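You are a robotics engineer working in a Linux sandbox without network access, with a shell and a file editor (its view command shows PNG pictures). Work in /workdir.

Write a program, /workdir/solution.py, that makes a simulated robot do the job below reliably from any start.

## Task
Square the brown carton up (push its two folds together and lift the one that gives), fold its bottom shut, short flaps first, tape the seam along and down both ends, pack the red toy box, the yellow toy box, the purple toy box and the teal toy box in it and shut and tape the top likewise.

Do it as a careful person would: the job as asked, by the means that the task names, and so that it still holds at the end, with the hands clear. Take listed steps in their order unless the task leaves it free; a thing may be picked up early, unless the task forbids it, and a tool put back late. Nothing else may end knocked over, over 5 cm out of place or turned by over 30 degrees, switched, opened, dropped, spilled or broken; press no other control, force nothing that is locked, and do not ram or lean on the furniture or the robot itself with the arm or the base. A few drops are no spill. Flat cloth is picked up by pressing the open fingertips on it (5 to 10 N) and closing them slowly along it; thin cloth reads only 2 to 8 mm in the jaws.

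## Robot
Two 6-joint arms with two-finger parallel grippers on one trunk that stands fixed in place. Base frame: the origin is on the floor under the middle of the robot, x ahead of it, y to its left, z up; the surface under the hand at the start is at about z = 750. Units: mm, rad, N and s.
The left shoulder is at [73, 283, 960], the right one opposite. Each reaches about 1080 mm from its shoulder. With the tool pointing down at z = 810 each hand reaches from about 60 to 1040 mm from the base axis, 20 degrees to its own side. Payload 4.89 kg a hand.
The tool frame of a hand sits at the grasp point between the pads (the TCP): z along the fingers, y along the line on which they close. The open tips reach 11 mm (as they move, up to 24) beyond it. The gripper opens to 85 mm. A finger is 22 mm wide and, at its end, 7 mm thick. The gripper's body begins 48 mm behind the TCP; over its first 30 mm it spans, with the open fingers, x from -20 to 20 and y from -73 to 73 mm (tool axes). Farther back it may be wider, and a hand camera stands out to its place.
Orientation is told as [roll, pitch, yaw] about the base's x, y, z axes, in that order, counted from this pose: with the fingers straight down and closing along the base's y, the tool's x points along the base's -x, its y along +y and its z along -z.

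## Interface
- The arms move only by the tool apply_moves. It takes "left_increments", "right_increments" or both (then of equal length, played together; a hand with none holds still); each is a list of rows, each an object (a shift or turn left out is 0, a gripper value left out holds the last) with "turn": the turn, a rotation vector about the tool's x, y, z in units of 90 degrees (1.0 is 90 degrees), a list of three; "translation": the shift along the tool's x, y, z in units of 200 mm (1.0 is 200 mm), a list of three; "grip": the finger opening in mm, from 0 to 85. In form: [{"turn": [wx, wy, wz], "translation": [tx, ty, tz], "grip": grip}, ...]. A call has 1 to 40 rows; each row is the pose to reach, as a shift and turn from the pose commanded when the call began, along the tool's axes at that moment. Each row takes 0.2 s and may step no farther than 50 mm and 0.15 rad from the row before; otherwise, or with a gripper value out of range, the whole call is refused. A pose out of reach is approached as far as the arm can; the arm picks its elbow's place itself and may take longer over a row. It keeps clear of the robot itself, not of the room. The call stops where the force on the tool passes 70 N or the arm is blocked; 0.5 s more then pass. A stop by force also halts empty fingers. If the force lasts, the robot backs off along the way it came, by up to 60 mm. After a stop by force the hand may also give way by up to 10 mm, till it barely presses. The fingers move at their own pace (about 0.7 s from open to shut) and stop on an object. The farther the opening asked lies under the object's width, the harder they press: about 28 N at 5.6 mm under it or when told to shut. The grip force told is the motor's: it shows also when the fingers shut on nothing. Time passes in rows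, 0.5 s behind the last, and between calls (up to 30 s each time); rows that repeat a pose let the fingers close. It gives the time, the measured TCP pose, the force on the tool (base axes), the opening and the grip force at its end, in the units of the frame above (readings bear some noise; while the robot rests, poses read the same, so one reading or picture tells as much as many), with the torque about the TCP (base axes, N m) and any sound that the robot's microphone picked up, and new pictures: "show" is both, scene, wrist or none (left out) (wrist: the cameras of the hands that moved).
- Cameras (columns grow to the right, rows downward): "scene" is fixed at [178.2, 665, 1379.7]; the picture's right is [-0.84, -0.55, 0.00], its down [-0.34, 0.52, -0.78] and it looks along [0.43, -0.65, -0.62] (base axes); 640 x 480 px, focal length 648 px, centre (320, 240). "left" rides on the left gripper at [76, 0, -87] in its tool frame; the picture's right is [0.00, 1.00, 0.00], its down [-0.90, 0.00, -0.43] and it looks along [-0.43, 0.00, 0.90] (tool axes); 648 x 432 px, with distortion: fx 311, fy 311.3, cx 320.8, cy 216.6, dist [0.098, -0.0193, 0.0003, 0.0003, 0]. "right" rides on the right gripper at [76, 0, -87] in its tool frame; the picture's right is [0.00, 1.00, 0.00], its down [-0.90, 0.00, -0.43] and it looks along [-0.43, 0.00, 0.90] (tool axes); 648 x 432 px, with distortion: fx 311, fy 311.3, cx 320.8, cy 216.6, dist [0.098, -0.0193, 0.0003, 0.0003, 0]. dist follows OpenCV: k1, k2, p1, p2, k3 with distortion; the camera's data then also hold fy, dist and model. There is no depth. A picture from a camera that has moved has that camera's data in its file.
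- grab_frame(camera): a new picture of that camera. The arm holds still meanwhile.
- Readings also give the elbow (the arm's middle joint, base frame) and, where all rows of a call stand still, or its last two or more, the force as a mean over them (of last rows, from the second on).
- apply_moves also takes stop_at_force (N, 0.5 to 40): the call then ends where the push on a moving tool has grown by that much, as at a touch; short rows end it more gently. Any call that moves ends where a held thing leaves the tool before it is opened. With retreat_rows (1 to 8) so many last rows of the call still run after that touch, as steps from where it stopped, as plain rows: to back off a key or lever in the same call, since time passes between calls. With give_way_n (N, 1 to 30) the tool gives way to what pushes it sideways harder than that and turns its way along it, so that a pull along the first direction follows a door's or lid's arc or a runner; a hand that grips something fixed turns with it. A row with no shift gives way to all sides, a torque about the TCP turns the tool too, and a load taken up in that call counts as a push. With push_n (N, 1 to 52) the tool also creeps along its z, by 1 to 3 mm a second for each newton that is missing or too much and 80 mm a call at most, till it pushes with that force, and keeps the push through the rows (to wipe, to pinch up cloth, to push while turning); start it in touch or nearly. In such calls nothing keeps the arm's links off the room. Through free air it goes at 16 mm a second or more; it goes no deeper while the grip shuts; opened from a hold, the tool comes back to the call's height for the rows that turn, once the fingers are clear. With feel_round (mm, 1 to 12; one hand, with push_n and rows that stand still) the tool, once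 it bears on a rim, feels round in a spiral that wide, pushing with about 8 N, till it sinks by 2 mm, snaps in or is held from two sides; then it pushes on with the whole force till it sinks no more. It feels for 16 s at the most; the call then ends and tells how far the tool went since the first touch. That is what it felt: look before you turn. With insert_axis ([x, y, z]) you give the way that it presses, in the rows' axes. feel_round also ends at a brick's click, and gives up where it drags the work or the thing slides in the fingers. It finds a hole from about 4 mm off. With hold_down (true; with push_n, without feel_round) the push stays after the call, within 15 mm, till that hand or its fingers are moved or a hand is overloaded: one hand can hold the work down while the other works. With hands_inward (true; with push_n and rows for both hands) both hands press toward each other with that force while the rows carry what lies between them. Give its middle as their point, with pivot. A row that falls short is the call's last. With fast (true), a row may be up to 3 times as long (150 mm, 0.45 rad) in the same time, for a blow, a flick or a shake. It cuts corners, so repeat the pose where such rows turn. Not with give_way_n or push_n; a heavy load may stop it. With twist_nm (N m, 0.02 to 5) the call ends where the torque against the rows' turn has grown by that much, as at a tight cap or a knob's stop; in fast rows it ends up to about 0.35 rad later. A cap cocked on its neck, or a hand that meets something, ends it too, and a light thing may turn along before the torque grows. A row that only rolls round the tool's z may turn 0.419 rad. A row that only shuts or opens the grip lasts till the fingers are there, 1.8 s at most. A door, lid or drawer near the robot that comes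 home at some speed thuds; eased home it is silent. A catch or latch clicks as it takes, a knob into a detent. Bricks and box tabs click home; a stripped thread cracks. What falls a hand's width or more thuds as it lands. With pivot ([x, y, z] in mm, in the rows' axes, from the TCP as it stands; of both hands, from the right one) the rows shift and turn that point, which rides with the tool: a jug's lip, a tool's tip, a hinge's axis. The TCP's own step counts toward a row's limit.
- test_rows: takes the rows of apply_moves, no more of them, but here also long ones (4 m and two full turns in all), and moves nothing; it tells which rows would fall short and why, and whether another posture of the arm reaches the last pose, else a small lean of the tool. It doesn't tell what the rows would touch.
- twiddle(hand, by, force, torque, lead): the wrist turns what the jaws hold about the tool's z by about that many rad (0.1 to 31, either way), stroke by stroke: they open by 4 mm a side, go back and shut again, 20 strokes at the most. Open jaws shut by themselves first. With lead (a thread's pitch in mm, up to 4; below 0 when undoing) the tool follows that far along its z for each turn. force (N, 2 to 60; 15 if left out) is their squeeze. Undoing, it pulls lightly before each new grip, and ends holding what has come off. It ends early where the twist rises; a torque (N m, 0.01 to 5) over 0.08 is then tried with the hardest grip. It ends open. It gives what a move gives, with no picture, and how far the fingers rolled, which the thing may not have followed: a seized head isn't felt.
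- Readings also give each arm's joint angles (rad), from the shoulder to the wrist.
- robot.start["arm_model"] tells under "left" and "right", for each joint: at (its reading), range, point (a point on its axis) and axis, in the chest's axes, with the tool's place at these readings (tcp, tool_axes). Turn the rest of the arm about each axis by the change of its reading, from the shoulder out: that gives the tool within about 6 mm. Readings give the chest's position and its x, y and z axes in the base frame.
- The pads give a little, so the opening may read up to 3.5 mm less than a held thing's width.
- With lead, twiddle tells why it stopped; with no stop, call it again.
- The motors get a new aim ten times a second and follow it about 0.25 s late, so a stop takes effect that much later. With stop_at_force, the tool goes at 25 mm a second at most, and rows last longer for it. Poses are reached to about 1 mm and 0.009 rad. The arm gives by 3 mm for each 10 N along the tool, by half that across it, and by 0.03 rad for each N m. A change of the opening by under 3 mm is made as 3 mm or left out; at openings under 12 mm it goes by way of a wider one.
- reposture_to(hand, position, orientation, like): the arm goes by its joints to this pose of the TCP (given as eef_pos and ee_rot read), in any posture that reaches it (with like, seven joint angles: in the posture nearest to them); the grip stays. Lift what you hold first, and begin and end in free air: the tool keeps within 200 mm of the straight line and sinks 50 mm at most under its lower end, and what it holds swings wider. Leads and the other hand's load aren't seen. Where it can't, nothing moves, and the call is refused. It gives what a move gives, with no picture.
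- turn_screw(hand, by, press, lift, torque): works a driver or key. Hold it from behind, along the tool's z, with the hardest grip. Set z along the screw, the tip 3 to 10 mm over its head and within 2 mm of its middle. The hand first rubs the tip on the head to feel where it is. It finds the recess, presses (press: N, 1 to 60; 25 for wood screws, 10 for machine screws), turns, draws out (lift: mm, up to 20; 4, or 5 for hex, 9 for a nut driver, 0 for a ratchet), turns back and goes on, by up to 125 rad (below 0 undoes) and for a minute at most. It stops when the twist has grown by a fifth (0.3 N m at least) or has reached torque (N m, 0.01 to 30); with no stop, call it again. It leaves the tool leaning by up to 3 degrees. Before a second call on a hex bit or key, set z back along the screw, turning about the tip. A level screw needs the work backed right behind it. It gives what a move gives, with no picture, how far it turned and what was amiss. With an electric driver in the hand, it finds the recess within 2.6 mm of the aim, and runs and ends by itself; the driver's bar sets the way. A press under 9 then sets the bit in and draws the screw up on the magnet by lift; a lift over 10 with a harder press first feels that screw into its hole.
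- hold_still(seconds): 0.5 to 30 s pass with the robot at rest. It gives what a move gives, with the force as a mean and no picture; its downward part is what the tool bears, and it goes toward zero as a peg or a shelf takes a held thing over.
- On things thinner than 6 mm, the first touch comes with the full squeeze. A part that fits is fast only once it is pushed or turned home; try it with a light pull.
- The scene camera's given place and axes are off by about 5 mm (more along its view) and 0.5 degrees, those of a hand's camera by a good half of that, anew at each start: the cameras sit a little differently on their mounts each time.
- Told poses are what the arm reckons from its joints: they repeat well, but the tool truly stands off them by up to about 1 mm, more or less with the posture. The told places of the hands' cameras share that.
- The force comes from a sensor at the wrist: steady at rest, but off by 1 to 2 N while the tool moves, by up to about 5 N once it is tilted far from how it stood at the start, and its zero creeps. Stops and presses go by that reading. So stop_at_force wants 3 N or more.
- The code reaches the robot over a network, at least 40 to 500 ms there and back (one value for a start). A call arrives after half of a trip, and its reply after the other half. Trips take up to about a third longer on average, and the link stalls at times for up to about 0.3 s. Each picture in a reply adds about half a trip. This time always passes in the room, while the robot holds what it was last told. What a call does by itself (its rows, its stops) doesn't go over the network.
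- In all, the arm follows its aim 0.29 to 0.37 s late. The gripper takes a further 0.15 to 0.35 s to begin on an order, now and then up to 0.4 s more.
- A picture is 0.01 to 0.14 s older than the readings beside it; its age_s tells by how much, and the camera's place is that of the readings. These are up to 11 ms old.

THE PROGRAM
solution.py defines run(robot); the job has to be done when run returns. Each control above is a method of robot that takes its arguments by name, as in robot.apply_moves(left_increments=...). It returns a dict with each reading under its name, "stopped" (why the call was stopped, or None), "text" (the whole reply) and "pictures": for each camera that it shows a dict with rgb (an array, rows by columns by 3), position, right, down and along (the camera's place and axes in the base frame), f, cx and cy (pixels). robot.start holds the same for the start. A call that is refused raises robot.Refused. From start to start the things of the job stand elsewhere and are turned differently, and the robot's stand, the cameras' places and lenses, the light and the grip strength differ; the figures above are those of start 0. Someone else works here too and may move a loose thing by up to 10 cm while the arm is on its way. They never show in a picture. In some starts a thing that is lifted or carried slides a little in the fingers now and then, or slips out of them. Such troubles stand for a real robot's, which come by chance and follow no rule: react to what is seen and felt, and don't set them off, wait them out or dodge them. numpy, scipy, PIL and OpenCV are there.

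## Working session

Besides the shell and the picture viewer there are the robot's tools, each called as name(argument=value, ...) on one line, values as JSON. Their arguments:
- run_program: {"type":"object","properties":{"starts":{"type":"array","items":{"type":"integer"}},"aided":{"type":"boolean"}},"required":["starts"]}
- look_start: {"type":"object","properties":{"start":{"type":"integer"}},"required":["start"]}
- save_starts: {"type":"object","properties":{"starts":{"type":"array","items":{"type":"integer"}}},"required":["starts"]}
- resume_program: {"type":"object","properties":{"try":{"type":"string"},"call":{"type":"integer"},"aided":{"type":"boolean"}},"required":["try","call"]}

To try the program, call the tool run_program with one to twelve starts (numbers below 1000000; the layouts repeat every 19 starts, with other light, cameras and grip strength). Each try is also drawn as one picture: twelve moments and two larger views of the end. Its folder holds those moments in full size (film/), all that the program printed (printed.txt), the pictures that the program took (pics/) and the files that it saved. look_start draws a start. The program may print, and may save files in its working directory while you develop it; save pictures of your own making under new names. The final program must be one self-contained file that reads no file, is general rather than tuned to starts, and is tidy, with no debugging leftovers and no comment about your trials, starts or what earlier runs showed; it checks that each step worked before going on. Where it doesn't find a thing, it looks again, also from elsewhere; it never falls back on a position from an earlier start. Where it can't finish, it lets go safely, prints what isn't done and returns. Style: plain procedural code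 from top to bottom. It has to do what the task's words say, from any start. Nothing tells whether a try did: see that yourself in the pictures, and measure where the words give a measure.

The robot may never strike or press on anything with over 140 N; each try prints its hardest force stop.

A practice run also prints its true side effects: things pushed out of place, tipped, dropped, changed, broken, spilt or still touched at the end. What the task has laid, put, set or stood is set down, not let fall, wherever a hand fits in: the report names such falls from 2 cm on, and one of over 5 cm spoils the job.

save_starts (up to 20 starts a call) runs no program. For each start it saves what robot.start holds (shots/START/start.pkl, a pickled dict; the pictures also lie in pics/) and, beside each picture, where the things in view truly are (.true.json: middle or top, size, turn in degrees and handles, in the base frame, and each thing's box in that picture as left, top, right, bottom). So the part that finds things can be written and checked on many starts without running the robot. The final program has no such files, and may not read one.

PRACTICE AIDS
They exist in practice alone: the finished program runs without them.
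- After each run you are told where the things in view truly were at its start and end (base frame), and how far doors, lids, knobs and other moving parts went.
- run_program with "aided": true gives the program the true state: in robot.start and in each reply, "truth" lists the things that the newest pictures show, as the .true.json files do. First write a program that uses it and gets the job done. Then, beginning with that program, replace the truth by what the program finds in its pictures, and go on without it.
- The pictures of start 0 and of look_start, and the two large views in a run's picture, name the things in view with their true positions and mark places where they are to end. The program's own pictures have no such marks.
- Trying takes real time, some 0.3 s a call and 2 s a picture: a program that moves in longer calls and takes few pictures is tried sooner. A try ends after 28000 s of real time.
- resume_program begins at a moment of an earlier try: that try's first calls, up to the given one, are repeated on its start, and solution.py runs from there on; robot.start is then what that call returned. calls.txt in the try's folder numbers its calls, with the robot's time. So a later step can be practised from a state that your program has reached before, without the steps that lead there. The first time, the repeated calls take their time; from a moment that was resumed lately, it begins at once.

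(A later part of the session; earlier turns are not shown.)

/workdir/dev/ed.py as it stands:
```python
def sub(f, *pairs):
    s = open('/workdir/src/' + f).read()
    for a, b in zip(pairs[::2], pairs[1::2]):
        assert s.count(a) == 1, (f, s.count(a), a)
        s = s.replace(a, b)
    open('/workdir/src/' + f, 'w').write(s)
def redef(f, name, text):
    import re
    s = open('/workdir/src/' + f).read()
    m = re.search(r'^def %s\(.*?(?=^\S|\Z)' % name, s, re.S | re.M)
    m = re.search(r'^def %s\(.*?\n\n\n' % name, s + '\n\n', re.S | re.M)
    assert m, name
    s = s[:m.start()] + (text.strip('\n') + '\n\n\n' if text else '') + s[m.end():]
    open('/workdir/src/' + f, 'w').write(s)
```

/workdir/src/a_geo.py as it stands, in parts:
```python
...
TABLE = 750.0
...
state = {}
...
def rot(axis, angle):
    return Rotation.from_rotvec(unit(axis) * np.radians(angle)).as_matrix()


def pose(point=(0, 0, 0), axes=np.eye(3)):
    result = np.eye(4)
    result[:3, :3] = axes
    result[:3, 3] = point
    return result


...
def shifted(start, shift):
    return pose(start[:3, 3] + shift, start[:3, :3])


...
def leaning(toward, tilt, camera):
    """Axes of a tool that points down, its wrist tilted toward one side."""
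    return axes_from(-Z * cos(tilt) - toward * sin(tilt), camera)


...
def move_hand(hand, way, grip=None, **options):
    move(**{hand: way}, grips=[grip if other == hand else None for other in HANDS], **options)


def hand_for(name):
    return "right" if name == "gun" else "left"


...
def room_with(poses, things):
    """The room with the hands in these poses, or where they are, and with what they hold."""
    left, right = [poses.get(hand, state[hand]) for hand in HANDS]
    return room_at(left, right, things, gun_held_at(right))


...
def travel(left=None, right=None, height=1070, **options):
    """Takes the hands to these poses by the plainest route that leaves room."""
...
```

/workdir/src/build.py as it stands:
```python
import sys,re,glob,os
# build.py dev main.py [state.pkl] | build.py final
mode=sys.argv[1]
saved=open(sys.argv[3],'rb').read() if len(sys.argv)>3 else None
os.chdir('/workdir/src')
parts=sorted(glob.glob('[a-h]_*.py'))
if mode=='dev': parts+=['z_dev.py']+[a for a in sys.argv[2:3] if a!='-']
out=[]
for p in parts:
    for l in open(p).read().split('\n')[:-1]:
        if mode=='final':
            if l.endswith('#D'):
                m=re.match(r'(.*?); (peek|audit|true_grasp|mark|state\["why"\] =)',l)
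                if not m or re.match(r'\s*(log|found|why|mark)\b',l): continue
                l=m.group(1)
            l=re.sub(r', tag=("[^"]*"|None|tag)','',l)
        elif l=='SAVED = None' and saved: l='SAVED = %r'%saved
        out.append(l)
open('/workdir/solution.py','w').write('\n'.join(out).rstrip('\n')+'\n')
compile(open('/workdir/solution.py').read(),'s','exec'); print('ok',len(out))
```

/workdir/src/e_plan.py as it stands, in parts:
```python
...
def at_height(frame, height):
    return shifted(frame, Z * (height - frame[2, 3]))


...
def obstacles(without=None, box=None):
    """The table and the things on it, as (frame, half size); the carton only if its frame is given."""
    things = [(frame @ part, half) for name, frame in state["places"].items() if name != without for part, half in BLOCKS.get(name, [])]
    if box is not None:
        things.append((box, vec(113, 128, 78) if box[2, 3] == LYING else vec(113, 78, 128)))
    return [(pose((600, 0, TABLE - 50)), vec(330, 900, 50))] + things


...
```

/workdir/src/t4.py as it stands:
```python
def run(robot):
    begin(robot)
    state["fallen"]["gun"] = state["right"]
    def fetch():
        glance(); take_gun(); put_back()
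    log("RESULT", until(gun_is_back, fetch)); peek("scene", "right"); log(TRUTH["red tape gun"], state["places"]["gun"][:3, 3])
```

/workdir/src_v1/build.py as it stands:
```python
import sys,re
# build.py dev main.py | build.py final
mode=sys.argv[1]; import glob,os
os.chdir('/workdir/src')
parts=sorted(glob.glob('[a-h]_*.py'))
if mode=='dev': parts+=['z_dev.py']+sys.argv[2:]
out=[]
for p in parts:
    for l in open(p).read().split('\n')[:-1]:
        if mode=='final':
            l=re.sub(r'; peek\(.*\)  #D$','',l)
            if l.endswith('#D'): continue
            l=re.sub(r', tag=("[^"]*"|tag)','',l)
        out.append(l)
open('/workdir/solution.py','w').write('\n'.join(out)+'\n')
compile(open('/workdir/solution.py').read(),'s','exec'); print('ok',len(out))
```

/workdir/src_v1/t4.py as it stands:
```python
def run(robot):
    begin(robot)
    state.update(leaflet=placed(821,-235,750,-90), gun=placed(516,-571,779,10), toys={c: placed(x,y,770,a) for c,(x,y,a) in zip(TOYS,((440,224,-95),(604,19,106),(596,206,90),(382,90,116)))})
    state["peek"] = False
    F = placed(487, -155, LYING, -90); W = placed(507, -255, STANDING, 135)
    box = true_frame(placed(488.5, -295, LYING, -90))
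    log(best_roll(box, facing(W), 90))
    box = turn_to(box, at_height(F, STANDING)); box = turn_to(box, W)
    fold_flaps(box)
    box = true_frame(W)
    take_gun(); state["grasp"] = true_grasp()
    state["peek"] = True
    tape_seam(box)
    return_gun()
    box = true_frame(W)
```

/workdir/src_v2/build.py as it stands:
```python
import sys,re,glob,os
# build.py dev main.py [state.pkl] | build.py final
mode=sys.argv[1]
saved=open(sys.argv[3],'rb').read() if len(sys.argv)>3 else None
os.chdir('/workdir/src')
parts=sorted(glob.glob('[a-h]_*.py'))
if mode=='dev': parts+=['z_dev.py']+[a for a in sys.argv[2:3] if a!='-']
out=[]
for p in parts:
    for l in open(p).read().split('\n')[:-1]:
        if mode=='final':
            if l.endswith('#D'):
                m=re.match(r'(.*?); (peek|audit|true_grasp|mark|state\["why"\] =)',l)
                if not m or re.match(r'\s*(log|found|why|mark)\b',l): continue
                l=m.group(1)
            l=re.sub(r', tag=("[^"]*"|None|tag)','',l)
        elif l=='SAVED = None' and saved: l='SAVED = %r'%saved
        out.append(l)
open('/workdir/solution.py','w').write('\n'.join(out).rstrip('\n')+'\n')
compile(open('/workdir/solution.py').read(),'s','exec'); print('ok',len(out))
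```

resume_program(try="066_start5", call=33, aided=true)

```text
start 5: the program ran to its end; ended at 241 s after 64 calls; force stops 0; side effects: none; picture: runs/068_start5/film.png
truly, at the start (base frame, mm): brown carton middle [444.0, -149.0, 752.0], turned -71.0 degrees; red toy box middle [330.0, 66.0, 770.0], turned -94.0 degrees; brown carton inside top [401.0, -163.0, 828.0], turned -71.0 degrees; yellow toy box middle [444.0, 250.0, 770.0], turned 33.0 degrees; purple toy box middle [617.0, 23.0, 770.0], turned -65.0 degrees; teal toy box middle [486.0, 86.0, 770.0], turned 90.0 degrees; brown carton back top flap middle [576.0, -263.0, 761.0], turned to 0.0 degrees (shut 90.0, open 0.0); leaflet middle [738.0, -251.0, 883.0], turned -89.0 degrees; brown carton front top flap middle [528.0, -121.0, 752.0], turned to 0.0 degrees (shut 90.0, open 0.0); brown carton left top flap middle [513.0, -89.0, 758.0], turned to 0.0 degrees (shut 90.0, open 0.0); brown carton back wall middle [491.0, -291.0, 761.0], turned to 178.0 degrees (shut 90.0, open 0.0); brown carton left wall middle [432.0, -116.0, 758.0], turned to 2.0 degrees (shut 90.0, open 0.0); brown carton back bottom flap middle [407.0, -320.0, 761.0], turned to 0.0 degrees (shut 90.0, open 0.0); brown carton front bottom flap middle [359.0, -177.0, 752.0], turned to 0.0 degrees (shut 90.0, open 0.0); brown carton left bottom flap middle [352.0, -143.0, 758.0], turned to 0.0 degrees (shut 90.0, open 0.0)
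truly, at the end (base frame, mm): brown carton middle [456.0, -125.0, 752.0], turned -82.0 degrees; red toy box middle [330.0, 66.0, 770.0], turned -94.0 degrees; brown carton inside top [412.0, -131.0, 828.0], turned -82.0 degrees; yellow toy box middle [444.0, 250.0, 770.0], turned 33.0 degrees; purple toy box middle [617.0, 23.0, 770.0], turned -65.0 degrees; teal toy box middle [486.0, 86.0, 770.0], turned 90.0 degrees; red tape gun middle [413.0, -572.0, 779.0], turned 9.0 degrees; brown carton right bottom flap middle [398.0, -320.0, 754.0], turned to 0.0 degrees (shut 90.0, open 0.0); brown carton right wall middle [482.0, -308.0, 754.0], turned to 2.0 degrees (shut 90.0, open 0.0); brown carton back bottom flap middle [389.0, -285.0, 761.0], turned to 0.1 degrees (shut 90.0, open 0.0); brown carton back wall middle [477.0, -273.0, 761.0], turned to 178.0 degrees (shut 90.0, open 0.0)
truly, parts that move: brown carton back top flap turns from 90 (shut) to 0 (open) degrees: 0 at the start, 0 to 0 on the way, 0 at the end; brown carton front top flap turns from 90 (shut) to 0 (open) degrees: 0 at the start, 0 to 0 on the way, 0 at the end; brown carton left top flap turns from 90 (shut) to 0 (open) degrees: 0 at the start, 0 to 0 on the way, 0 at the end; brown carton back wall turns from 90 (shut) to 0 (open) degrees: 178 at the start, 178 to 178 on the way, 178 at the end; brown carton left wall turns from 90 (shut) to 0 (open) degrees: 2 at the start, 2 to 2 on the way, 2 at the end; brown carton back bottom flap turns from 90 (shut) to 0 (open) degrees: 0 at the start, 0 to 0.1 on the way, 0.1 at the end; brown carton front bottom flap turns from 90 (shut) to 0 (open) degrees: 0 at the start, 0 to 0 on the way, 0 at the end; brown carton left bottom flap turns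 from 90 (shut) to 0 (open) degrees: 0 at the start, 0 to 0 on the way, 0 at the end
```

```bash
cd /workdir; d=$(ls -d runs/*/ | tail -1); cut -c1-150 $d/log.txt | sed -n '6,45p'
```

```text
#42 t103 look down | L 321,580,1120 F-0,-1,-0 w85 | R 376,-452,1070 F0,0,1 w85
      found gun 0.82 395,-452,-12 err 1.5,-0.1,-0.3 tilt 176
      flip 20 [ 420.4 -569.8  779. ] -170.34351136289828 [-1. -0. -0.] [-0.3  0.1 -0.9]
#44 t108 over gun | R 285,-410,869 F-0,-1,2 w55
      found gun 0.63 395,-449,-11 err 1.3,2.9,0.8 tilt 176
#47 t115 down | R 285,-411,779 F0,-0,2 w55
#48 t118 shut | R 286,-411,779 F-0,-1,2 w22
#50 t124 hang | R 285,-411,1098 F-0,-0,-4 w22
#51 t125 other away | L 320,580,1120 F0,-0,-1 w85
      route 15 room 11 of 8 over place
#52 t131 over place | R 224,-586,1073 F0,1,-5 w22
      gun in hand #53 [15.9 -1.6 19. ] [-76.1 -18.2  -1. ] tilt -12.3 roller z 48.7 0
#57 t154 lower | R 537,-533,838 e1/1.3 F-1,-0,1 w22
#58 t156 free | R 541,-533,807 e2/1.1 F-0,-0,1 w22
      felt 6.5 at 6.0
#63 t166 open | R 542,-532,803 e3/1.5 F-1,-1,2 w46
#64 t168 up | R 541,-533,920 F-0,-1,2 w46
#65 t171 look down | L 320,580,1120 F0,-0,-1 w85 | R 400,-570,1070 F0,0,1 w85
      found gun 0.94 402,-571,-171 err -6.2,-0.3,-0.3
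#68 t180 over gun | R 466,-544,868 F-0,-0,2 w55
      found gun 0.57 407,-572,-171 err -1.4,-0.6,-0.3
#71 t187 down | R 466,-545,778 F-1,-1,3 w55
#72 t190 shut | R 466,-545,778 F-1,-1,3 w22
#73 t193 lift | R 464,-545,846 F-2,-0,-3 w22
      gun in hand #74 [-6.7  0.4  1.3] [-99.7 -16.8  -1.6] tilt -1.8 roller z 5.8 0
#75 t194 other away | L 320,580,1120 F0,-1,-1 w85
#78 t209 over place | R 376,-594,899 F1,1,-3 w22
      gun in hand #79 [-7.6  0.7  0. ] [-101.   -16.9   -2.7] tilt -1.7 roller z 4.1 0
#80 t214 lower | R 363,-597,812 F0,2,-1 w22
#81 t216 free | R 358,-598,800 F1,0,-2 w22
      felt 6.4 at 19.9
#92 t233 open | R 359,-598,782 e2/0.6 F1,1,0 w46
#93 t236 up | R 359,-597,900 F0,1,-0 w46
#94 t239 look down | L 320,580,1120 F-0,0,-0 w85 | R 400,-570,1069 F-2,-0,1 w85
      found gun 0.93 418,-570,9 err 5.0,1.6,0.1
RESULT True
      peek #97 bW=178 rW=2
{'name': 'red tape gun', 'centre': [413.0, -572.0, 779.0], 'size': [307.0, 125.0, 58.0], 'yaw': 9.0, 'tilt': 0, 'foot_top_z': [750.0, 808.0], 'handles
```

```bash
cd /workdir/src; python3 build.py dev t4.py ../runs/066_start7/state_26.pkl
```

```text
ok 1764
```

resume_program(try="066_start7", call=26, aided=true)

```text
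start 7: the program crashed; ended at 426 s after 186 calls; force stops 0; side effects: carton gun on the floor; picture: runs/069_start7/film.png
truly, at the start (base frame, mm): brown carton middle [460.0, -100.0, 752.0], turned -74.0 degrees; red toy box middle [521.0, 105.0, 770.0], turned -41.0 degrees; brown carton inside top [417.0, -112.0, 828.0], turned -74.0 degrees; yellow toy box middle [398.0, 238.0, 770.0], turned 49.0 degrees; purple toy box middle [642.0, 247.0, 770.0], turned -167.0 degrees; teal toy box middle [549.0, 276.0, 770.0], turned 173.0 degrees; leaflet middle [756.0, -64.0, 883.0], turned -82.0 degrees; brown carton back top flap middle [586.0, -220.0, 761.0], turned to 0.0 degrees (shut 90.0, open 0.0); brown carton front top flap middle [546.0, -76.0, 752.0], turned to 0.0 degrees (shut 90.0, open 0.0); brown carton back wall middle [500.0, -244.0, 761.0], turned to 178.0 degrees (shut 90.0, open 0.0); brown carton left top flap middle [532.0, -43.0, 758.0], turned to 0.0 degrees (shut 90.0, open 0.0); brown carton left wall middle [450.0, -66.0, 758.0], turned to 2.0 degrees (shut 90.0, open 0.0); brown carton back bottom flap middle [415.0, -268.0, 761.0], turned to 0.0 degrees (shut 90.0, open 0.0); brown carton front bottom flap middle [374.0, -124.0, 752.0], turned to 0.0 degrees (shut 90.0, open 0.0); brown carton left bottom flap middle [369.0, -89.0, 758.0], turned to 0.0 degrees (shut 90.0, open 0.0); red tape gun middle [466.0, -471.0, 779.0], turned 10.0 degrees
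truly, at the end (base frame, mm): brown carton middle [503.0, -55.0, 752.0], turned -101.0 degrees; red toy box middle [524.0, 109.0, 770.0], turned -39.0 degrees; brown carton inside top [459.0, -46.0, 828.0], turned -101.0 degrees; yellow toy box middle [398.0, 238.0, 770.0], turned 49.0 degrees; purple toy box middle [642.0, 247.0, 770.0], turned -167.0 degrees; teal toy box middle [549.0, 276.0, 770.0], turned 173.0 degrees
truly, parts that move: brown carton back top flap turns from 90 (shut) to 0 (open) degrees: 0 at the start, 0 to 0 on the way, 0 at the end; brown carton front top flap turns from 90 (shut) to 0 (open) degrees: 0 at the start, 0 to 0 on the way, 0 at the end; brown carton back wall turns from 90 (shut) to 0 (open) degrees: 178 at the start, 178 to 178 on the way, 178 at the end; brown carton left top flap turns from 90 (shut) to 0 (open) degrees: 0 at the start, 0 to 0 on the way, 0 at the end; brown carton left wall turns from 90 (shut) to 0 (open) degrees: 2 at the start, 2 to 2 on the way, 2 at the end; brown carton back bottom flap turns from 90 (shut) to 0 (open) degrees: 0 at the start, 0 to 0 on the way, 0 at the end; brown carton front bottom flap turns from 90 (shut) to 0 (open) degrees: 0 at the start, 0 to 0 on the way, 0 at the end; brown carton left bottom flap turns from 90 (shut) to 0 (open) degrees: 0 at the start, 0 to 0 on the way, 0 at the end
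Trouble: the tape gun could not be set right
Trouble: the tape gun is nowhere to be seen
Trouble: the tape gun is nowhere to be seen
Trouble: the tape gun is nowhere to be seen
Trouble: the tape gun is nowhere to be seen
Trouble: the tape gun is nowhere to be seen
Trouble: the tape gun is nowhere to be seen
Traceback (most recent call last):
  File "solution.py", line 1764, in run
    log("RESULT", until(gun_is_back, fetch)); peek("scene", "right"); log(TRUTH["red tape gun"], state["places"]["gun"][:3, 3])
                                                                                                 ~~~~~~~~~~~~~~~^^^^^^^
KeyError: 'gun'
```

```bash
cd /workdir; d=$(ls -d runs/*/ | tail -1); grep -v "look down" $d/log.txt | cut -c1-130 | sed -n '1,30p'; cd src; python3 build.py dev t4.py ../runs/066_start6/state_26.pkl
```

```text
      found gun 0.95 415,-560,15 err 1.6,0.5,0.2 tilt 90
      found gun 0.88 414,-557,17 err 0.5,3.8,1.6 tilt 90
#31 t79 lookout | L 392,170,1155 F0,0,0 w85 | R 392,-400,1156 F0,0,-0 w85
      found gun 0.88 413,-556,17 err 0.4,4.9,2.0 tilt 90
#37 t92 to tip | L 319,580,1120 F0,0,0 w0 | R 458,-599,924 F0,0,1 w0
#39 t103 tip | R 433,-518,924 F-0,0,0 w0
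      found gun 0.83 388,-495,41 err -1.1,7.1,1.6 tilt 90
      found gun 0.95 390,-498,39 err 0.9,3.7,-0.1 tilt 90
#44 t115 to tip | L 320,580,1120 F0,-0,0 w0 | R 448,-521,924 F-0,-0,1 w0
#46 t126 tip | R 394,-455,924 F0,-0,-0 w0
      found gun 0.87 351,-457,59 err -2.7,7.1,1.5 tilt 90
      found gun 0.93 354,-461,57 err 0.5,3.2,-0.3 tilt 90
#51 t139 to tip | L 320,580,1120 F0,-0,-1 w0 | R 417,-464,924 F0,-0,0 w0
#53 t150 tip | R 345,-418,925 F-0,-0,-0 w0
      found gun 0.90 297,-428,78 err -2.8,10.7,0.2 tilt 90
      found gun 0.94 300,-436,77 err -0.5,3.1,-0.6 tilt 90
#58 t164 to tip | L 320,580,1120 F0,0,0 w0 | R 359,-418,925 F0,-0,0 w0
#59 t171 tip | R 284,-401,850 F0,0,-0 w0 TXT right hand out of reach, approached as far as the arm can: row 17 (row 17: the arm wo
#60 t175 tip | R 277,-399,924 F0,-0,-0 w0
TROUBLE the tape gun could not be set right
      peek #63 bW=178 rW=2
#64 t178  | R 276,-399,969 F-0,0,-0 w0
#65 t180  | L 320,580,1165 F0,0,-0 w0
#66 t184  | L 320,580,1120 F-0,-0,0 w0 | R 320,-580,1120 F0,-0,-0 w0
      found gun 0.66 218,-378,94 err 5.9,48.5,-2.5 tilt 55
#69 t192 lookout | L 392,170,1155 F0,0,0 w85 | R 393,-400,1155 F-0,0,-0 w85
      found gun 0.57 535,111,174 err 323.7,538.4,76.8 tilt 56
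#73 t199 lookout | L 632,150,1156 F1,0,-0 w85 | R 712,-380,1154 F-0,0,0 w85 TXT heard: thud
      found gun 0.48 487,108,-30 
#77 t206 lookout | L 312,380,1155 F0,0,0 w85 | R 392,-640,1154 F0,0,-0 w85
ok 1764
```

resume_program(try="066_start6", call=26, aided=true)

```text
start 6: the program ran to its end; ended at 217 s after 72 calls; force stops 0; side effects: none; picture: runs/070_start6/film.png
truly, at the start (base frame, mm): brown carton middle [510.0, -54.0, 752.0], turned -92.0 degrees; red toy box middle [322.0, 28.0, 770.0], turned 135.0 degrees; brown carton inside top [466.0, -53.0, 828.0], turned -92.0 degrees; yellow toy box middle [376.0, 206.0, 770.0], turned 180.0 degrees; purple toy box middle [678.0, 137.0, 770.0], turned -10.0 degrees; teal toy box middle [519.0, 148.0, 770.0], turned 70.0 degrees; brown carton back top flap middle [594.0, -208.0, 761.0], turned to 0.0 degrees (shut 90.0, open 0.0); leaflet middle [774.0, -198.0, 883.0], turned -84.0 degrees; brown carton back wall middle [505.0, -204.0, 761.0], turned to 178.0 degrees (shut 90.0, open 0.0); brown carton front top flap middle [599.0, -58.0, 752.0], turned to 0.0 degrees (shut 90.0, open 0.0); brown carton left top flap middle [596.0, -23.0, 758.0], turned to 0.0 degrees (shut 90.0, open 0.0); brown carton back bottom flap middle [416.0, -201.0, 761.0], turned to 0.0 degrees (shut 90.0, open 0.0); brown carton left wall middle [512.0, -19.0, 758.0], turned to 2.0 degrees (shut 90.0, open 0.0); brown carton front bottom flap middle [422.0, -51.0, 752.0], turned to 0.0 degrees (shut 90.0, open 0.0); brown carton left bottom flap middle [427.0, -16.0, 758.0], turned to 0.0 degrees (shut 90.0, open 0.0)
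truly, at the end (base frame, mm): brown carton middle [526.0, -46.0, 752.0], turned -95.0 degrees; red toy box middle [322.0, 28.0, 770.0], turned 135.0 degrees; brown carton inside top [482.0, -42.0, 828.0], turned -95.0 degrees; yellow toy box middle [376.0, 206.0, 770.0], turned 180.0 degrees; purple toy box middle [678.0, 137.0, 770.0], turned -10.0 degrees; teal toy box middle [519.0, 148.0, 770.0], turned 70.0 degrees; red tape gun middle [465.0, -569.0, 779.0], turned 10.0 degrees
truly, parts that move: brown carton back top flap turns from 90 (shut) to 0 (open) degrees: 0 at the start, 0 to 0.2 on the way, 0.2 at the end; brown carton back wall turns from 90 (shut) to 0 (open) degrees: 178 at the start, 178 to 178 on the way, 178 at the end; brown carton front top flap turns from 90 (shut) to 0 (open) degrees: 0 at the start, -0.1 to 0 on the way, -0.1 at the end; brown carton left top flap turns from 90 (shut) to 0 (open) degrees: 0 at the start, 0 to 0.3 on the way, 0.3 at the end; brown carton back bottom flap turns from 90 (shut) to 0 (open) degrees: 0 at the start, 0 to 0.5 on the way, 0.5 at the end; brown carton left wall turns from 90 (shut) to 0 (open) degrees: 2 at the start, 2 to 2 on the way, 2 at the end; brown carton front bottom flap turns from 90 (shut) to 0 (open) degrees: 0 at the start, 0 to 0 on the way, 0 at the end; brown carton left bottom flap turns from 90 (shut) to 0 (open) degrees: 0 at the start, 0 to 0.1 on the way, 0.1 at the end
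```

```bash
cd /workdir; d=$(ls -d runs/*/ | tail -1); grep -v "look down" $d/log.txt | cut -c1-130 | sed -n '1,36p'
```

```text
      found gun 0.41 313,-232,-5 err 0.5,-0.4,1.9 tilt 174
#29 t68 lookout | L 391,170,1155 F1,1,0 w85 | R 392,-400,1155 F0,-0,-0 w85
      found gun 0.79 322,-238,-9 err 9.4,-5.7,-1.7 tilt 174
      found gun 0.80 312,-233,-8 err -0.9,-0.6,-0.9 tilt 174
#35 t79 lookout | L 392,170,1154 F0,1,0 w85 | R 393,-400,1155 F0,-0,0 w85
      found gun 0.80 312,-232,-8 err -0.7,-0.2,-0.9 tilt 174
      flip 13 [ 470.3 -569.4  779. ] -170.02815699006126 [-1. -0. -0.] [-0.6  0.1 -0.8]
#41 t91 over gun | R 202,-198,868 F0,-0,-0 w55
      found gun 0.62 311,-229,-7 err -1.7,2.9,0.4 tilt 174
#44 t97 down | R 202,-197,778 e3/0.4 F0,-0,0 w55
#45 t100 shut | R 202,-197,778 e3/0.5 F0,0,0 w22
#47 t106 hang | R 202,-198,1098 F1,-0,-5 w22
      route 1 room -49 of -51 other away
#48 t106 other away | L 320,580,1120 F1,0,0 w85
      route 2 room -45 of -51 over place
#49 t112 over place | R 274,-585,1072 F0,0,-4 w22
      gun in hand #50 [18.2  0.5 16.7] [-73.7 -16.4   3.6] tilt -8.1 roller z 36.4 0
#54 t134 lower | R 586,-530,838 e2/1.1 F0,-0,0 w22
#55 t136 free | R 591,-530,806 e2/1.1 F1,0,-1 w22
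      felt 7.0 at 12.1
#63 t148 open | R 591,-529,796 e3/1.1 F1,-0,0 w46
#64 t150 up | R 591,-530,913 F2,0,-0 w46
      found gun 0.93 449,-569,-171 err -6.5,0.4,0.3
#68 t162 over gun | R 513,-539,868 F1,1,1 w55
      found gun 0.60 454,-568,-171 err -1.3,0.5,0.2
#71 t167 down | R 513,-539,778 F1,-0,-0 w55
#72 t170 shut | R 513,-539,778 F1,-1,-0 w22
#73 t173 lift | R 511,-540,847 F1,-0,-5 w22
      gun in hand #74 [-5.7  0.1  1.6] [-99.1 -17.   -1. ] tilt -1.6 roller z 5.6 0
#75 t174 other away | L 320,580,1120 F0,-0,0 w85
#78 t188 over place | R 416,-595,873 F0,-0,-4 w22
      gun in hand #79 [-6.1  0.7  0.6] [-99.5 -17.3  -2. ] tilt -1.6 roller z 4.5 0
#80 t192 lower | R 409,-596,800 e2/0.9 F-1,0,-1 w22
#81 t194 free | R 407,-596,798 e2/0.8 F1,-0,-2 w22
      felt 6.7 at 20.5
#93 t210 open | R 407,-596,780 e3/0.9 F0,-1,0 w46
```

```bash
cd /workdir; cat > dev/x9.py <<'E'
from ed import *
redef('d_act.py','tip_over','''
def tip_over(name):
    """Takes a thing that stands on its edge by its top, and lays it over onto a broad side."""
    hand, place = hand_for(name), at_height(state["places"][name], TABLE) @ pose(31 * X * (name == "gun"))
    ways = []
    for side, camera in itertools.product((1, -1), (-X, X)):
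        tool = pose(82 * Z, leaning(X, 0, camera))
        arc = [pose((0, 23 * side, 5), rot(X, -side * angle)) @ pose(-23 * side * Y) @ tool for angle in range(0, 56, 11)]
        ways.append([place @ p for p in [shifted(tool, 80 * Z), tool] + arc + [arc[-1] @ pose(-70 * Z)]])
    things = obstacles(without=name, box=state["box"])
    way = max(ways, key=lambda option: min([15] + [room_with({hand: p}, things) for p in option]))
    travel(**{hand: way[0]}, grips=(85, 85), tag="to tip")
    move_hand(hand, way[1], step=12, gently=True, tag="down")
    move_hand(hand, None, grip=32, rest=5, tag="shut")
    move_hand(hand, way[2:-1], step=10, gently=True, tag="tip")
    move_hand(hand, None, grip=75, rest=4, tag="open")
    move_hand(hand, [way[-1], shifted(way[-1], 80 * Z)], step=12, tag="off")
''')
E
cd dev; python3 x9.py; cd ../src; sed -i 's/, state\["places"\]\["gun"\]\[:3, 3\])/)/' t4.py; python3 build.py dev t4.py ../runs/066_start7/state_26.pkl
```

```text
ok 1771
```

resume_program(try="066_start7", call=26, aided=true)

```text
start 7: the program ran to its end; ended at 177 s after 48 calls; force stops 0; side effects: none; picture: runs/071_start7/film.png
truly, at the start (base frame, mm): brown carton middle [460.0, -100.0, 752.0], turned -74.0 degrees; red toy box middle [521.0, 105.0, 770.0], turned -41.0 degrees; brown carton inside top [417.0, -112.0, 828.0], turned -74.0 degrees; yellow toy box middle [398.0, 238.0, 770.0], turned 49.0 degrees; purple toy box middle [642.0, 247.0, 770.0], turned -167.0 degrees; teal toy box middle [549.0, 276.0, 770.0], turned 173.0 degrees; leaflet middle [756.0, -64.0, 883.0], turned -82.0 degrees; brown carton back top flap middle [586.0, -220.0, 761.0], turned to 0.0 degrees (shut 90.0, open 0.0); brown carton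 front top flap middle [546.0, -76.0, 752.0], turned to 0.0 degrees (shut 90.0, open 0.0); brown carton back wall middle [500.0, -244.0, 761.0], turned to 178.0 degrees (shut 90.0, open 0.0); brown carton left top flap middle [532.0, -43.0, 758.0], turned to 0.0 degrees (shut 90.0, open 0.0); brown carton left wall middle [450.0, -66.0, 758.0], turned to 2.0 degrees (shut 90.0, open 0.0); brown carton back bottom flap middle [415.0, -268.0, 761.0], turned to 0.0 degrees (shut 90.0, open 0.0); brown carton front bottom flap middle [374.0, -124.0, 752.0], turned to 0.0 degrees (shut 90.0, open 0.0); brown carton left bottom flap middle [369.0, -89.0, 758.0], turned to 0.0 degrees (shut 90.0, open 0.0); red tape gun middle [466.0, -471.0, 779.0], turned 10.0 degrees
truly, at the end (base frame, mm): brown carton middle [460.0, -100.0, 752.0], turned -74.0 degrees; red toy box middle [521.0, 105.0, 770.0], turned -41.0 degrees; brown carton inside top [417.0, -112.0, 828.0], turned -74.0 degrees; yellow toy box middle [398.0, 238.0, 770.0], turned 49.0 degrees; purple toy box middle [642.0, 247.0, 770.0], turned -167.0 degrees; teal toy box middle [549.0, 276.0, 770.0], turned 173.0 degrees; red tape gun middle [467.0, -470.0, 779.0], turned 10.0 degrees; brown carton right bottom flap middle [428.0, -301.0, 754.0], turned to -0.0 degrees (shut 90.0, open 0.0); brown carton back bottom flap middle [415.0, -268.0, 761.0], turned to 0.0 degrees (shut 90.0, open 0.0); brown carton right wall middle [510.0, -278.0, 754.0], turned to 2.0 degrees (shut 90.0, open 0.0); brown carton back wall middle [500.0, -244.0, 761.0], turned to 178.0 degrees (shut 90.0, open 0.0); brown carton right top flap middle [592.0, -255.0, 754.0], turned to -0.0 degrees (shut 90.0, open 0.0); brown carton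 back top flap middle [586.0, -220.0, 761.0], turned to 0.0 degrees (shut 90.0, open 0.0)
truly, parts that move: brown carton back top flap turns from 90 (shut) to 0 (open) degrees: 0 at the start, 0 to 0 on the way, 0 at the end; brown carton front top flap turns from 90 (shut) to 0 (open) degrees: 0 at the start, 0 to 0 on the way, 0 at the end; brown carton back wall turns from 90 (shut) to 0 (open) degrees: 178 at the start, 178 to 178 on the way, 178 at the end; brown carton left top flap turns from 90 (shut) to 0 (open) degrees: 0 at the start, 0 to 0 on the way, 0 at the end; brown carton left wall turns from 90 (shut) to 0 (open) degrees: 2 at the start, 2 to 2 on the way, 2 at the end; brown carton back bottom flap turns from 90 (shut) to 0 (open) degrees: 0 at the start, 0 to 0 on the way, 0 at the end; brown carton front bottom flap turns from 90 (shut) to 0 (open) degrees: 0 at the start, 0 to 0 on the way, 0 at the end; brown carton left bottom flap turns from 90 (shut) to 0 (open) degrees: 0 at the start, 0 to 0 on the way, 0 at the end
```

```bash
cd /workdir; d=$(ls -d runs/*/ | tail -1); grep -v "look down" $d/log.txt | cut -c1-130 | sed -n '4,18p'
```

```text
      found gun 0.89 414,-557,17 err 0.6,4.3,1.7 tilt 90
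#37 t91 to tip | L 320,581,1120 F0,-0,-0 w85 | R 443,-547,912 F0,0,1 w85
#38 t95 down | R 442,-547,833 F0,-0,0 w85
#39 t98 shut | R 442,-547,833 F-0,0,1 w58
#40 t102 tip | R 420,-473,822 F3,2,-3 w58
#41 t104 open | R 420,-473,821 F3,2,-1 w76
#42 t108 off | R 403,-419,942 F3,2,0 w76
      found gun 0.93 394,-484,21 err 3.7,1.1,-1.0
      found gun 0.94 394,-483,21 err 3.6,1.7,-0.6
#47 t120 over gun | R 344,-520,877 F-0,0,1 w55
      found gun 0.91 392,-484,21 err 1.9,1.1,-0.7
#50 t127 down | R 344,-520,787 F-0,0,1 w55
#51 t130 shut | R 344,-520,787 F0,-0,1 w22
#53 t137 lift | R 400,-498,963 F-0,0,-4 w22
      gun in hand #54 [  0.9  -0.1 -12.3] [-91.9 -17.1  -3.6] tilt 5.4 roller z -25.3 0
```

```bash
cd /workdir/src; python3 build.py dev -
```

```text
ok 1765
```

run_program(starts=[19,20,25,26,9,11], aided=true)

```text
start 19: the program ran to its end; ended at 1510 s after 679 calls; force stops 0; side effects: none; picture: runs/072_start19/film.png
truly, at the start (base frame, mm): brown carton middle [521.0, -210.0, 752.0], turned -95.0 degrees; red toy box middle [406.0, 64.0, 770.0], turned 171.0 degrees; brown carton inside top [477.0, -206.0, 828.0], turned -95.0 degrees; yellow toy box middle [465.0, 261.0, 770.0], turned -133.0 degrees; purple toy box middle [653.0, 79.0, 770.0], turned 80.0 degrees; teal toy box middle [538.0, 65.0, 770.0], turned 9.0 degrees; brown carton front top flap middle [610.0, -218.0, 752.0], turned to 0.0 degrees (shut 90.0, open 0.0); brown carton left top flap middle [609.0, -183.0, 758.0], turned to 0.0 degrees (shut 90.0, open 0.0); brown carton back top flap middle [596.0, -368.0, 761.0], turned to 0.0 degrees (shut 90.0, open 0.0); leaflet middle [856.0, -169.0, 883.0], turned -85.0 degrees; brown carton left wall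 middle [525.0, -175.0, 758.0], turned to 2.0 degrees (shut 90.0, open 0.0); brown carton back wall middle [507.0, -359.0, 761.0], turned to 178.0 degrees (shut 90.0, open 0.0); brown carton right wall middle [504.0, -394.0, 754.0], turned to 2.0 degrees (shut 90.0, open 0.0); brown carton left bottom flap middle [440.0, -167.0, 758.0], turned to 0.0 degrees (shut 90.0, open 0.0); brown carton front bottom flap middle [433.0, -202.0, 752.0], turned to 0.0 degrees (shut 90.0, open 0.0); brown carton back bottom flap middle [419.0, -351.0, 761.0], turned to 0.0 degrees (shut 90.0, open 0.0)
truly, at the end (base frame, mm): brown carton middle [576.0, -336.0, 802.0], turned -131.0 degrees; brown carton right top flap middle [470.0, -341.0, 849.0], turned to 89.7 degrees (shut 90.0, open 0.0); brown carton right wall middle [445.0, -370.0, 802.0], turned to 90.2 degrees (shut 90.0, open 0.0); red tape gun middle [533.0, -568.0, 779.0], turned 9.0 degrees; brown carton front top flap middle [547.0, -311.0, 853.0], turned to 90.0 degrees (shut 90.0, open 0.0); brown carton back top flap middle [489.0, -260.0, 853.0], turned to 90.0 degrees (shut 90.0, open 0.0)
truly, parts that move: brown carton front top flap turns from 90 (shut) to 0 (open) degrees: 0 at the start, -0.2 to 90.2 on the way, 90 at the end; brown carton left top flap turns from 90 (shut) to 0 (open) degrees: 0 at the start, 0 to 90 on the way, 89.7 at the end; brown carton back top flap turns from 90 (shut) to 0 (open) degrees: 0 at the start, -0.1 to 90.3 on the way, 90 at the end; brown carton left wall turns from 90 (shut) to 0 (open) degrees: 2 at the start, 2 to 135 on the way, 90.2 at the end; brown carton back wall turns from 90 (shut) to 0 (open) degrees: 178 at the start, 45 to 178 on the way, 89.8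 at the end; brown carton right wall turns from 90 (shut) to 0 (open) degrees: 2 at the start, 2 to 135 on the way, 90.2 at the end; brown carton left bottom flap turns from 90 (shut) to 0 (open) degrees: 0 at the start, 0 to 91.1 on the way, 89.7 at the end; brown carton front bottom flap turns from 90 (shut) to 0 (open) degrees: 0 at the start, 0 to 90.3 on the way, 90 at the end
Done: find the things on the table
Done: square the carton up
Done: stand it bottom up
Done: fold its bottom shut
Done: tape its bottom
Done: put the tape gun back
Done: turn the carton over
Trouble: the red toy box has been moved
Done: pack the red toy box
Done: pack the yellow toy box
Done: pack the purple toy box
Done: pack the teal toy box
Done: fold its top shut
Done: tape its top
Done: put the tape gun back

start 20: the program ran to its end; ended at 1499 s after 670 calls; force stops 0; side effects: none; picture: runs/072_start20/film.png
truly, at the start (base frame, mm): brown carton middle [487.0, -160.0, 752.0], turned -90.0 degrees; red toy box middle [440.0, 224.0, 770.0], turned -95.0 degrees; brown carton inside top [442.0, -160.0, 828.0], turned -90.0 degrees; yellow toy box middle [604.0, 19.0, 770.0], turned 106.0 degrees; purple toy box middle [596.0, 206.0, 770.0], turned 90.0 degrees; teal toy box middle [382.0, 90.0, 770.0], turned 116.0 degrees; leaflet middle [821.0, -235.0, 883.0], turned -90.0 degrees; brown carton back top flap middle [576.0, -310.0, 761.0], turned to 0.0 degrees (shut 90.0, open 0.0); brown carton front top flap middle [576.0, -160.0, 752.0], turned to 0.0 degrees (shut 90.0, open 0.0); brown carton left top flap middle [572.0, -125.0, 758.0], turned to 0.0 degrees (shut 90.0, open 0.0); brown carton back wall middle [487.0, -310.0, 761.0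], turned to 178.0 degrees (shut 90.0, open 0.0); brown carton left wall middle [487.0, -125.0, 758.0], turned to 2.0 degrees (shut 90.0, open 0.0); brown carton back bottom flap middle [398.0, -310.0, 761.0], turned to 0.0 degrees (shut 90.0, open 0.0); red tape gun middle [516.0, -571.0, 779.0], turned 10.0 degrees; brown carton front bottom flap middle [398.0, -160.0, 752.0], turned to 0.0 degrees (shut 90.0, open 0.0); brown carton left bottom flap middle [402.0, -125.0, 758.0], turned to 0.0 degrees (shut 90.0, open 0.0)
truly, at the end (base frame, mm): brown carton middle [555.0, -270.0, 802.0], turned -121.0 degrees; brown carton right top flap middle [452.0, -293.0, 849.0], turned to 89.9 degrees (shut 90.0, open 0.0); red tape gun middle [542.0, -569.0, 779.0], turned 10.0 degrees; brown carton right wall middle [432.0, -326.0, 802.0], turned to 90.1 degrees (shut 90.0, open 0.0)
truly, parts that move: brown carton back top flap turns from 90 (shut) to 0 (open) degrees: 0 at the start, -0.1 to 90.3 on the way, 90.2 at the end; brown carton front top flap turns from 90 (shut) to 0 (open) degrees: 0 at the start, -0.2 to 90.3 on the way, 90.2 at the end; brown carton left top flap turns from 90 (shut) to 0 (open) degrees: 0 at the start, 0 to 90 on the way, 89.9 at the end; brown carton back wall turns from 90 (shut) to 0 (open) degrees: 178 at the start, 45 to 178 on the way, 89.9 at the end; brown carton left wall turns from 90 (shut) to 0 (open) degrees: 2 at the start, 2 to 135 on the way, 90.1 at the end; brown carton back bottom flap turns from 90 (shut) to 0 (open) degrees: 0 at the start, 0 to 90.3 on the way, 90 at the end; brown carton front bottom flap turns from 90 (shut) to 0 (open) degrees: 0 at the start, 0 to 90.3 on the way, 90 at the end; brown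 carton left bottom flap turns from 90 (shut) to 0 (open) degrees: 0 at the start, 0 to 90.8 on the way, 89.7 at the end
Done: find the things on the table
Done: square the carton up
Done: stand it bottom up
Done: fold its bottom shut
Done: tape its bottom
Done: put the tape gun back
Done: turn the carton over
Trouble: the red toy box has been moved
Done: pack the red toy box
Done: pack the yellow toy box
Done: pack the purple toy box
Done: pack the teal toy box
Done: fold its top shut
Done: tape its top
Done: put the tape gun back

start 25: the program ran to its end; ended at 1279 s after 618 calls; force stops 0; side effects: none; picture: runs/072_start25/film.png
truly, at the start (base frame, mm): brown carton middle [510.0, -54.0, 752.0], turned -92.0 degrees; red toy box middle [322.0, 28.0, 770.0], turned 135.0 degrees; brown carton inside top [466.0, -53.0, 828.0], turned -92.0 degrees; yellow toy box middle [376.0, 206.0, 770.0], turned 180.0 degrees; purple toy box middle [678.0, 137.0, 770.0], turned -10.0 degrees; teal toy box middle [519.0, 148.0, 770.0], turned 70.0 degrees; leaflet middle [774.0, -198.0, 883.0], turned -84.0 degrees; brown carton back top flap middle [594.0, -208.0, 761.0], turned to 0.0 degrees (shut 90.0, open 0.0); brown carton back wall middle [505.0, -204.0, 761.0], turned to 178.0 degrees (shut 90.0, open 0.0); brown carton right top flap middle [588.0, -242.0, 754.0], turned to -0.0 degrees (shut 90.0, open 0.0); brown carton right wall middle [503.0, -240.0, 754.0], turned to 2.0 degrees (shut 90.0, open 0.0); brown carton back bottom flap middle [416.0, -201.0, 761.0], turned to 0.0 degrees (shut 90.0, open 0.0); brown carton front top flap middle [599.0, -58.0, 752.0], turned to 0.0 degrees (shut 90.0, open 0.0); brown carton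 right bottom flap middle [419.0, -236.0, 754.0], turned to -0.0 degrees (shut 90.0, open 0.0); brown carton left top flap middle [596.0, -23.0, 758.0], turned to 0.0 degrees (shut 90.0, open 0.0); brown carton left wall middle [512.0, -19.0, 758.0], turned to 2.0 degrees (shut 90.0, open 0.0)
truly, at the end (base frame, mm): brown carton middle [562.0, -169.0, 802.0], turned -120.0 degrees; red tape gun middle [481.0, -568.0, 779.0], turned 9.0 degrees
truly, parts that move: brown carton back top flap turns from 90 (shut) to 0 (open) degrees: 0 at the start, 0 to 90.3 on the way, 90 at the end; brown carton back wall turns from 90 (shut) to 0 (open) degrees: 178 at the start, 45 to 178 on the way, 90.5 at the end; brown carton right top flap turns from 90 (shut) to 0 (open) degrees: -0 at the start, -0 to 90 on the way, 89.7 at the end; brown carton right wall turns from 90 (shut) to 0 (open) degrees: 2 at the start, 2 to 135 on the way, 89.5 at the end; brown carton back bottom flap turns from 90 (shut) to 0 (open) degrees: 0 at the start, -0.3 to 90.3 on the way, 90 at the end; brown carton front top flap turns from 90 (shut) to 0 (open) degrees: 0 at the start, 0 to 90.3 on the way, 90 at the end; brown carton right bottom flap turns from 90 (shut) to 0 (open) degrees: -0 at the start, -0 to 90 on the way, 89.7 at the end; brown carton left top flap turns from 90 (shut) to 0 (open) degrees: 0 at the start, 0 to 90.3 on the way, 89.7 at the end
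Done: find the things on the table
Done: square the carton up
Done: stand it bottom up
Done: fold its bottom shut
Done: tape its bottom
Done: put the tape gun back
Done: turn the carton over
Done: pack the red toy box
Done: pack the yellow toy box
Done: pack the purple toy box
Done: pack the teal toy box
Done: fold its top shut
Done: tape its top
Done: put the tape gun back

start 26: the program ran to its end; ended at 1409 s after 653 calls; force stops 0; side effects: none; picture: runs/072_start26/film.png
truly, at the start (base frame, mm): red toy box middle [521.0, 105.0, 770.0], turned -41.0 degrees; brown carton inside top [417.0, -112.0, 828.0], turned -74.0 degrees; yellow toy box middle [398.0, 238.0, 770.0], turned 49.0 degrees; purple toy box middle [642.0, 247.0, 770.0], turned -167.0 degrees; teal toy box middle [549.0, 277.0, 770.0], turned 173.0 degrees; leaflet middle [756.0, -64.0, 883.0], turned -82.0 degrees; brown carton back top flap middle [586.0, -220.0, 761.0], turned to 0.0 degrees (shut 90.0, open 0.0); brown carton back wall middle [501.0, -244.0, 761.0], turned to 178.0 degrees (shut 90.0, open 0.0); brown carton front top flap middle [546.0, -76.0, 752.0], turned to 0.0 degrees (shut 90.0, open 0.0); brown carton left top flap middle [532.0, -43.0, 758.0], turned to 0.0 degrees (shut 90.0, open 0.0); brown carton left wall middle [451.0, -66.0, 758.0], turned to 2.0 degrees (shut 90.0, open 0.0); brown carton back bottom flap middle [415.0, -268.0, 761.0], turned to 0.0 degrees (shut 90.0, open 0.0); brown carton front bottom flap middle [374.0, -124.0, 752.0], turned to 0.0 degrees (shut 90.0, open 0.0); brown carton left bottom flap middle [369.0, -89.0, 758.0], turned to 0.0 degrees (shut 90.0, open 0.0); red tape gun middle [466.0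, -471.0, 779.0], turned 10.0 degrees
truly, at the end (base frame, mm): brown carton middle [554.0, -218.0, 802.0], turned -121.0 degrees; red tape gun middle [476.0, -467.0, 779.0], turned 10.0 degrees
truly, parts that move: brown carton back top flap turns from 90 (shut) to 0 (open) degrees: 0 at the start, 0 to 90.3 on the way, 90 at the end; brown carton back wall turns from 90 (shut) to 0 (open) degrees: 178 at the start, 45 to 178 on the way, 90.6 at the end; brown carton front top flap turns from 90 (shut) to 0 (open) degrees: 0 at the start, -0.5 to 90.3 on the way, 90 at the end; brown carton left top flap turns from 90 (shut) to 0 (open) degrees: 0 at the start, 0 to 90 on the way, 89.7 at the end; brown carton left wall turns from 90 (shut) to 0 (open) degrees: 2 at the start, 2 to 135 on the way, 89.4 at the end; brown carton back bottom flap turns from 90 (shut) to 0 (open) degrees: 0 at the start, -0.3 to 90.3 on the way, 90 at the end; brown carton front bottom flap turns from 90 (shut) to 0 (open) degrees: 0 at the start, 0 to 90.3 on the way, 90 at the end; brown carton left bottom flap turns from 90 (shut) to 0 (open) degrees: 0 at the start, 0 to 90.3 on the way, 89.7 at the end
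Done: find the things on the table
Done: square the carton up
Done: stand it bottom up
Done: fold its bottom shut
Done: tape its bottom
Done: put the tape gun back
Done: turn the carton over
Done: pack the red toy box
Done: pack the yellow toy box
Done: pack the purple toy box
Done: pack the teal toy box
Done: fold its top shut
Done: tape its top
Done: put the tape gun back

start 9: the program ran to its end; ended at 1504 s after 650 calls; force stops 0; side effects: none; picture: runs/072_start9/film.png
truly, at the start (base frame, mm): red toy box middle [671.0, 181.0, 770.0], turned 99.0 degrees; brown carton inside top [357.0, -67.0, 828.0], turned -98.0 degrees; yellow toy box middle [377.0, 320.0, 770.0], turned -117.0 degrees; purple toy box middle [495.0, 147.0, 770.0], turned -45.0 degrees; teal toy box middle [602.0, 314.0, 770.0], turned 74.0 degrees; brown carton left top flap middle [490.0, -50.0, 758.0], turned to 0.0 degrees (shut 90.0, open 0.0); brown carton front top flap middle [490.0, -85.0, 752.0], turned to 0.0 degrees (shut 90.0, open 0.0); leaflet middle [773.0, -161.0, 883.0], turned -87.0 degrees; brown carton left wall middle [406.0, -38.0, 758.0], turned to 2.0 degrees (shut 90.0, open 0.0); brown carton back top flap middle [469.0, -233.0, 761.0], turned to 0.0 degrees (shut 90.0, open 0.0); brown carton left bottom flap middle [322.0, -26.0, 758.0], turned to 0.0 degrees (shut 90.0, open 0.0); brown carton back wall middle [381.0, -221.0, 761.0], turned to 178.0 degrees (shut 90.0, open 0.0); brown carton right top flap middle [460.0, -268.0, 754.0], turned to -0.0 degrees (shut 90.0, open 0.0); brown carton front bottom flap middle [314.0, -61.0, 752.0], turned to 0.0 degrees (shut 90.0, open 0.0); brown carton right wall middle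 [376.0, -256.0, 754.0], turned to 2.0 degrees (shut 90.0, open 0.0)
truly, at the end (base frame, mm): brown carton middle [364.0, -142.0, 802.0], turned -108.0 degrees; yellow toy box middle [279.0, -165.0, 777.0], turned -18.0 degrees; purple toy box middle [312.0, -66.0, 817.0], turned 162.0 degrees; teal toy box middle [479.0, 224.0, 770.0], turned 52.0 degrees; red tape gun middle [469.0, -469.0, 779.0], turned 10.0 degrees; brown carton right top flap middle [255.0, -225.0, 888.0], turned to -0.0 degrees (shut 90.0, open 0.0)
truly, parts that move: brown carton left top flap turns from 90 (shut) to 0 (open) degrees: 0 at the start, 0 to 0 on the way, 0 at the end; brown carton front top flap turns from 90 (shut) to 0 (open) degrees: 0 at the start, -0.1 to 8.2 on the way, 8.2 at the end; brown carton left wall turns from 90 (shut) to 0 (open) degrees: 2 at the start, 2 to 135 on the way, 89.2 at the end; brown carton back top flap turns from 90 (shut) to 0 (open) degrees: 0 at the start, 0 to 1.5 on the way, 0.9 at the end; brown carton left bottom flap turns from 90 (shut) to 0 (open) degrees: 0 at the start, 0 to 90.5 on the way, 89.7 at the end; brown carton back wall turns from 90 (shut) to 0 (open) degrees: 178 at the start, 45 to 178 on the way, 90.8 at the end; brown carton right top flap turns from 90 (shut) to 0 (open) degrees: -0 at the start, -0 to -0 on the way, -0 at the end; brown carton front bottom flap turns from 90 (shut) to 0 (open) degrees: 0 at the start, 0 to 90.3 on the way, 89.9 at the end
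Done: find the things on the table
Done: square the carton up
Done: stand it bottom up
Done: fold its bottom shut
Done: tape its bottom
Done: put the tape gun back
Done: turn the carton over
Trouble: the red toy box slipped out of the fingers
Done: pack the red toy box
Done: pack the yellow toy box
Done: pack the purple toy box
Trouble: an arm met something
Trouble: the teal toy box slipped out of the fingers
Trouble: the right arm does not reach its way
Trouble: the right arm does not reach its way
Trouble: the right arm does not reach its way
Trouble: the right arm does not reach its way
Trouble: the right arm does not reach its way
Not done: pack the teal toy box; fold its top shut; tape its top; put the tape gun back

start 11: the program ran to its end; ended at 1300 s after 658 calls; force stops 0; side effects: none; picture: runs/072_start11/film.png
truly, at the start (base frame, mm): red toy box middle [446.0, 94.0, 770.0], turned 92.0 degrees; brown carton inside top [516.0, -128.0, 828.0], turned -81.0 degrees; yellow toy box middle [454.0, 290.0, 770.0], turned -174.0 degrees; purple toy box middle [594.0, 130.0, 770.0], turned 112.0 degrees; teal toy box middle [560.0, 254.0, 770.0], turned 172.0 degrees; brown carton back top flap middle [671.0, -256.0, 761.0], turned to 0.0 degrees (shut 90.0, open 0.0); leaflet middle [836.0, -131.0, 883.0], turned -82.0 degrees; brown carton back wall middle [584.0, -269.0, 761.0], turned to 178.0 degrees (shut 90.0, open 0.0); brown carton right top flap middle [673.0, -291.0, 754.0], turned to -0.0 degrees (shut 90.0, open 0.0); brown carton right wall middle [589.0, -304.0, 754.0], turned to 2.0 degrees (shut 90.0, open 0.0); brown carton front top flap middle [648.0, -107.0, 752.0], turned to 0.0 degrees (shut 90.0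, open 0.0); brown carton left top flap middle [639.0, -73.0, 758.0], turned to 0.0 degrees (shut 90.0, open 0.0); brown carton left wall middle [555.0, -87.0, 758.0], turned to 2.0 degrees (shut 90.0, open 0.0); brown carton back bottom flap middle [496.0, -283.0, 761.0], turned to 0.0 degrees (shut 90.0, open 0.0); brown carton right bottom flap middle [505.0, -317.0, 754.0], turned to -0.0 degrees (shut 90.0, open 0.0); brown carton front bottom flap middle [472.0, -135.0, 752.0], turned to 0.0 degrees (shut 90.0, open 0.0)
truly, at the end (base frame, mm): brown carton middle [592.0, -226.0, 802.0], turned -121.0 degrees; red tape gun middle [533.0, -520.0, 779.0], turned 10.0 degrees
truly, parts that move: brown carton back top flap turns from 90 (shut) to 0 (open) degrees: 0 at the start, -0.2 to 90.3 on the way, 90 at the end; brown carton back wall turns from 90 (shut) to 0 (open) degrees: 178 at the start, 45 to 178 on the way, 89.9 at the end; brown carton right top flap turns from 90 (shut) to 0 (open) degrees: -0 at the start, -0 to 90 on the way, 89.7 at the end; brown carton right wall turns from 90 (shut) to 0 (open) degrees: 2 at the start, 2 to 135 on the way, 90.1 at the end; brown carton front top flap turns from 90 (shut) to 0 (open) degrees: 0 at the start, -0.4 to 90.3 on the way, 90 at the end; brown carton left top flap turns from 90 (shut) to 0 (open) degrees: 0 at the start, 0 to 90 on the way, 89.7 at the end; brown carton left wall turns from 90 (shut) to 0 (open) degrees: 2 at the start, 2 to 135 on the way, 90.1 at the end; brown carton back bottom flap turns from 90 (shut) to 0 (open) degrees: 0 at the start, 0 to 90.3 on the way, 90 at the end
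Done: find the things on the table
Done: square the carton up
Done: stand it bottom up
Done: fold its bottom shut
Done: tape its bottom
Done: put the tape gun back
Done: turn the carton over
Done: pack the red toy box
Trouble: the yellow toy box has been moved
Done: pack the yellow toy box
Done: pack the purple toy box
Done: pack the teal toy box
Done: fold its top shut
Done: tape its top
Done: put the tape gun back
```

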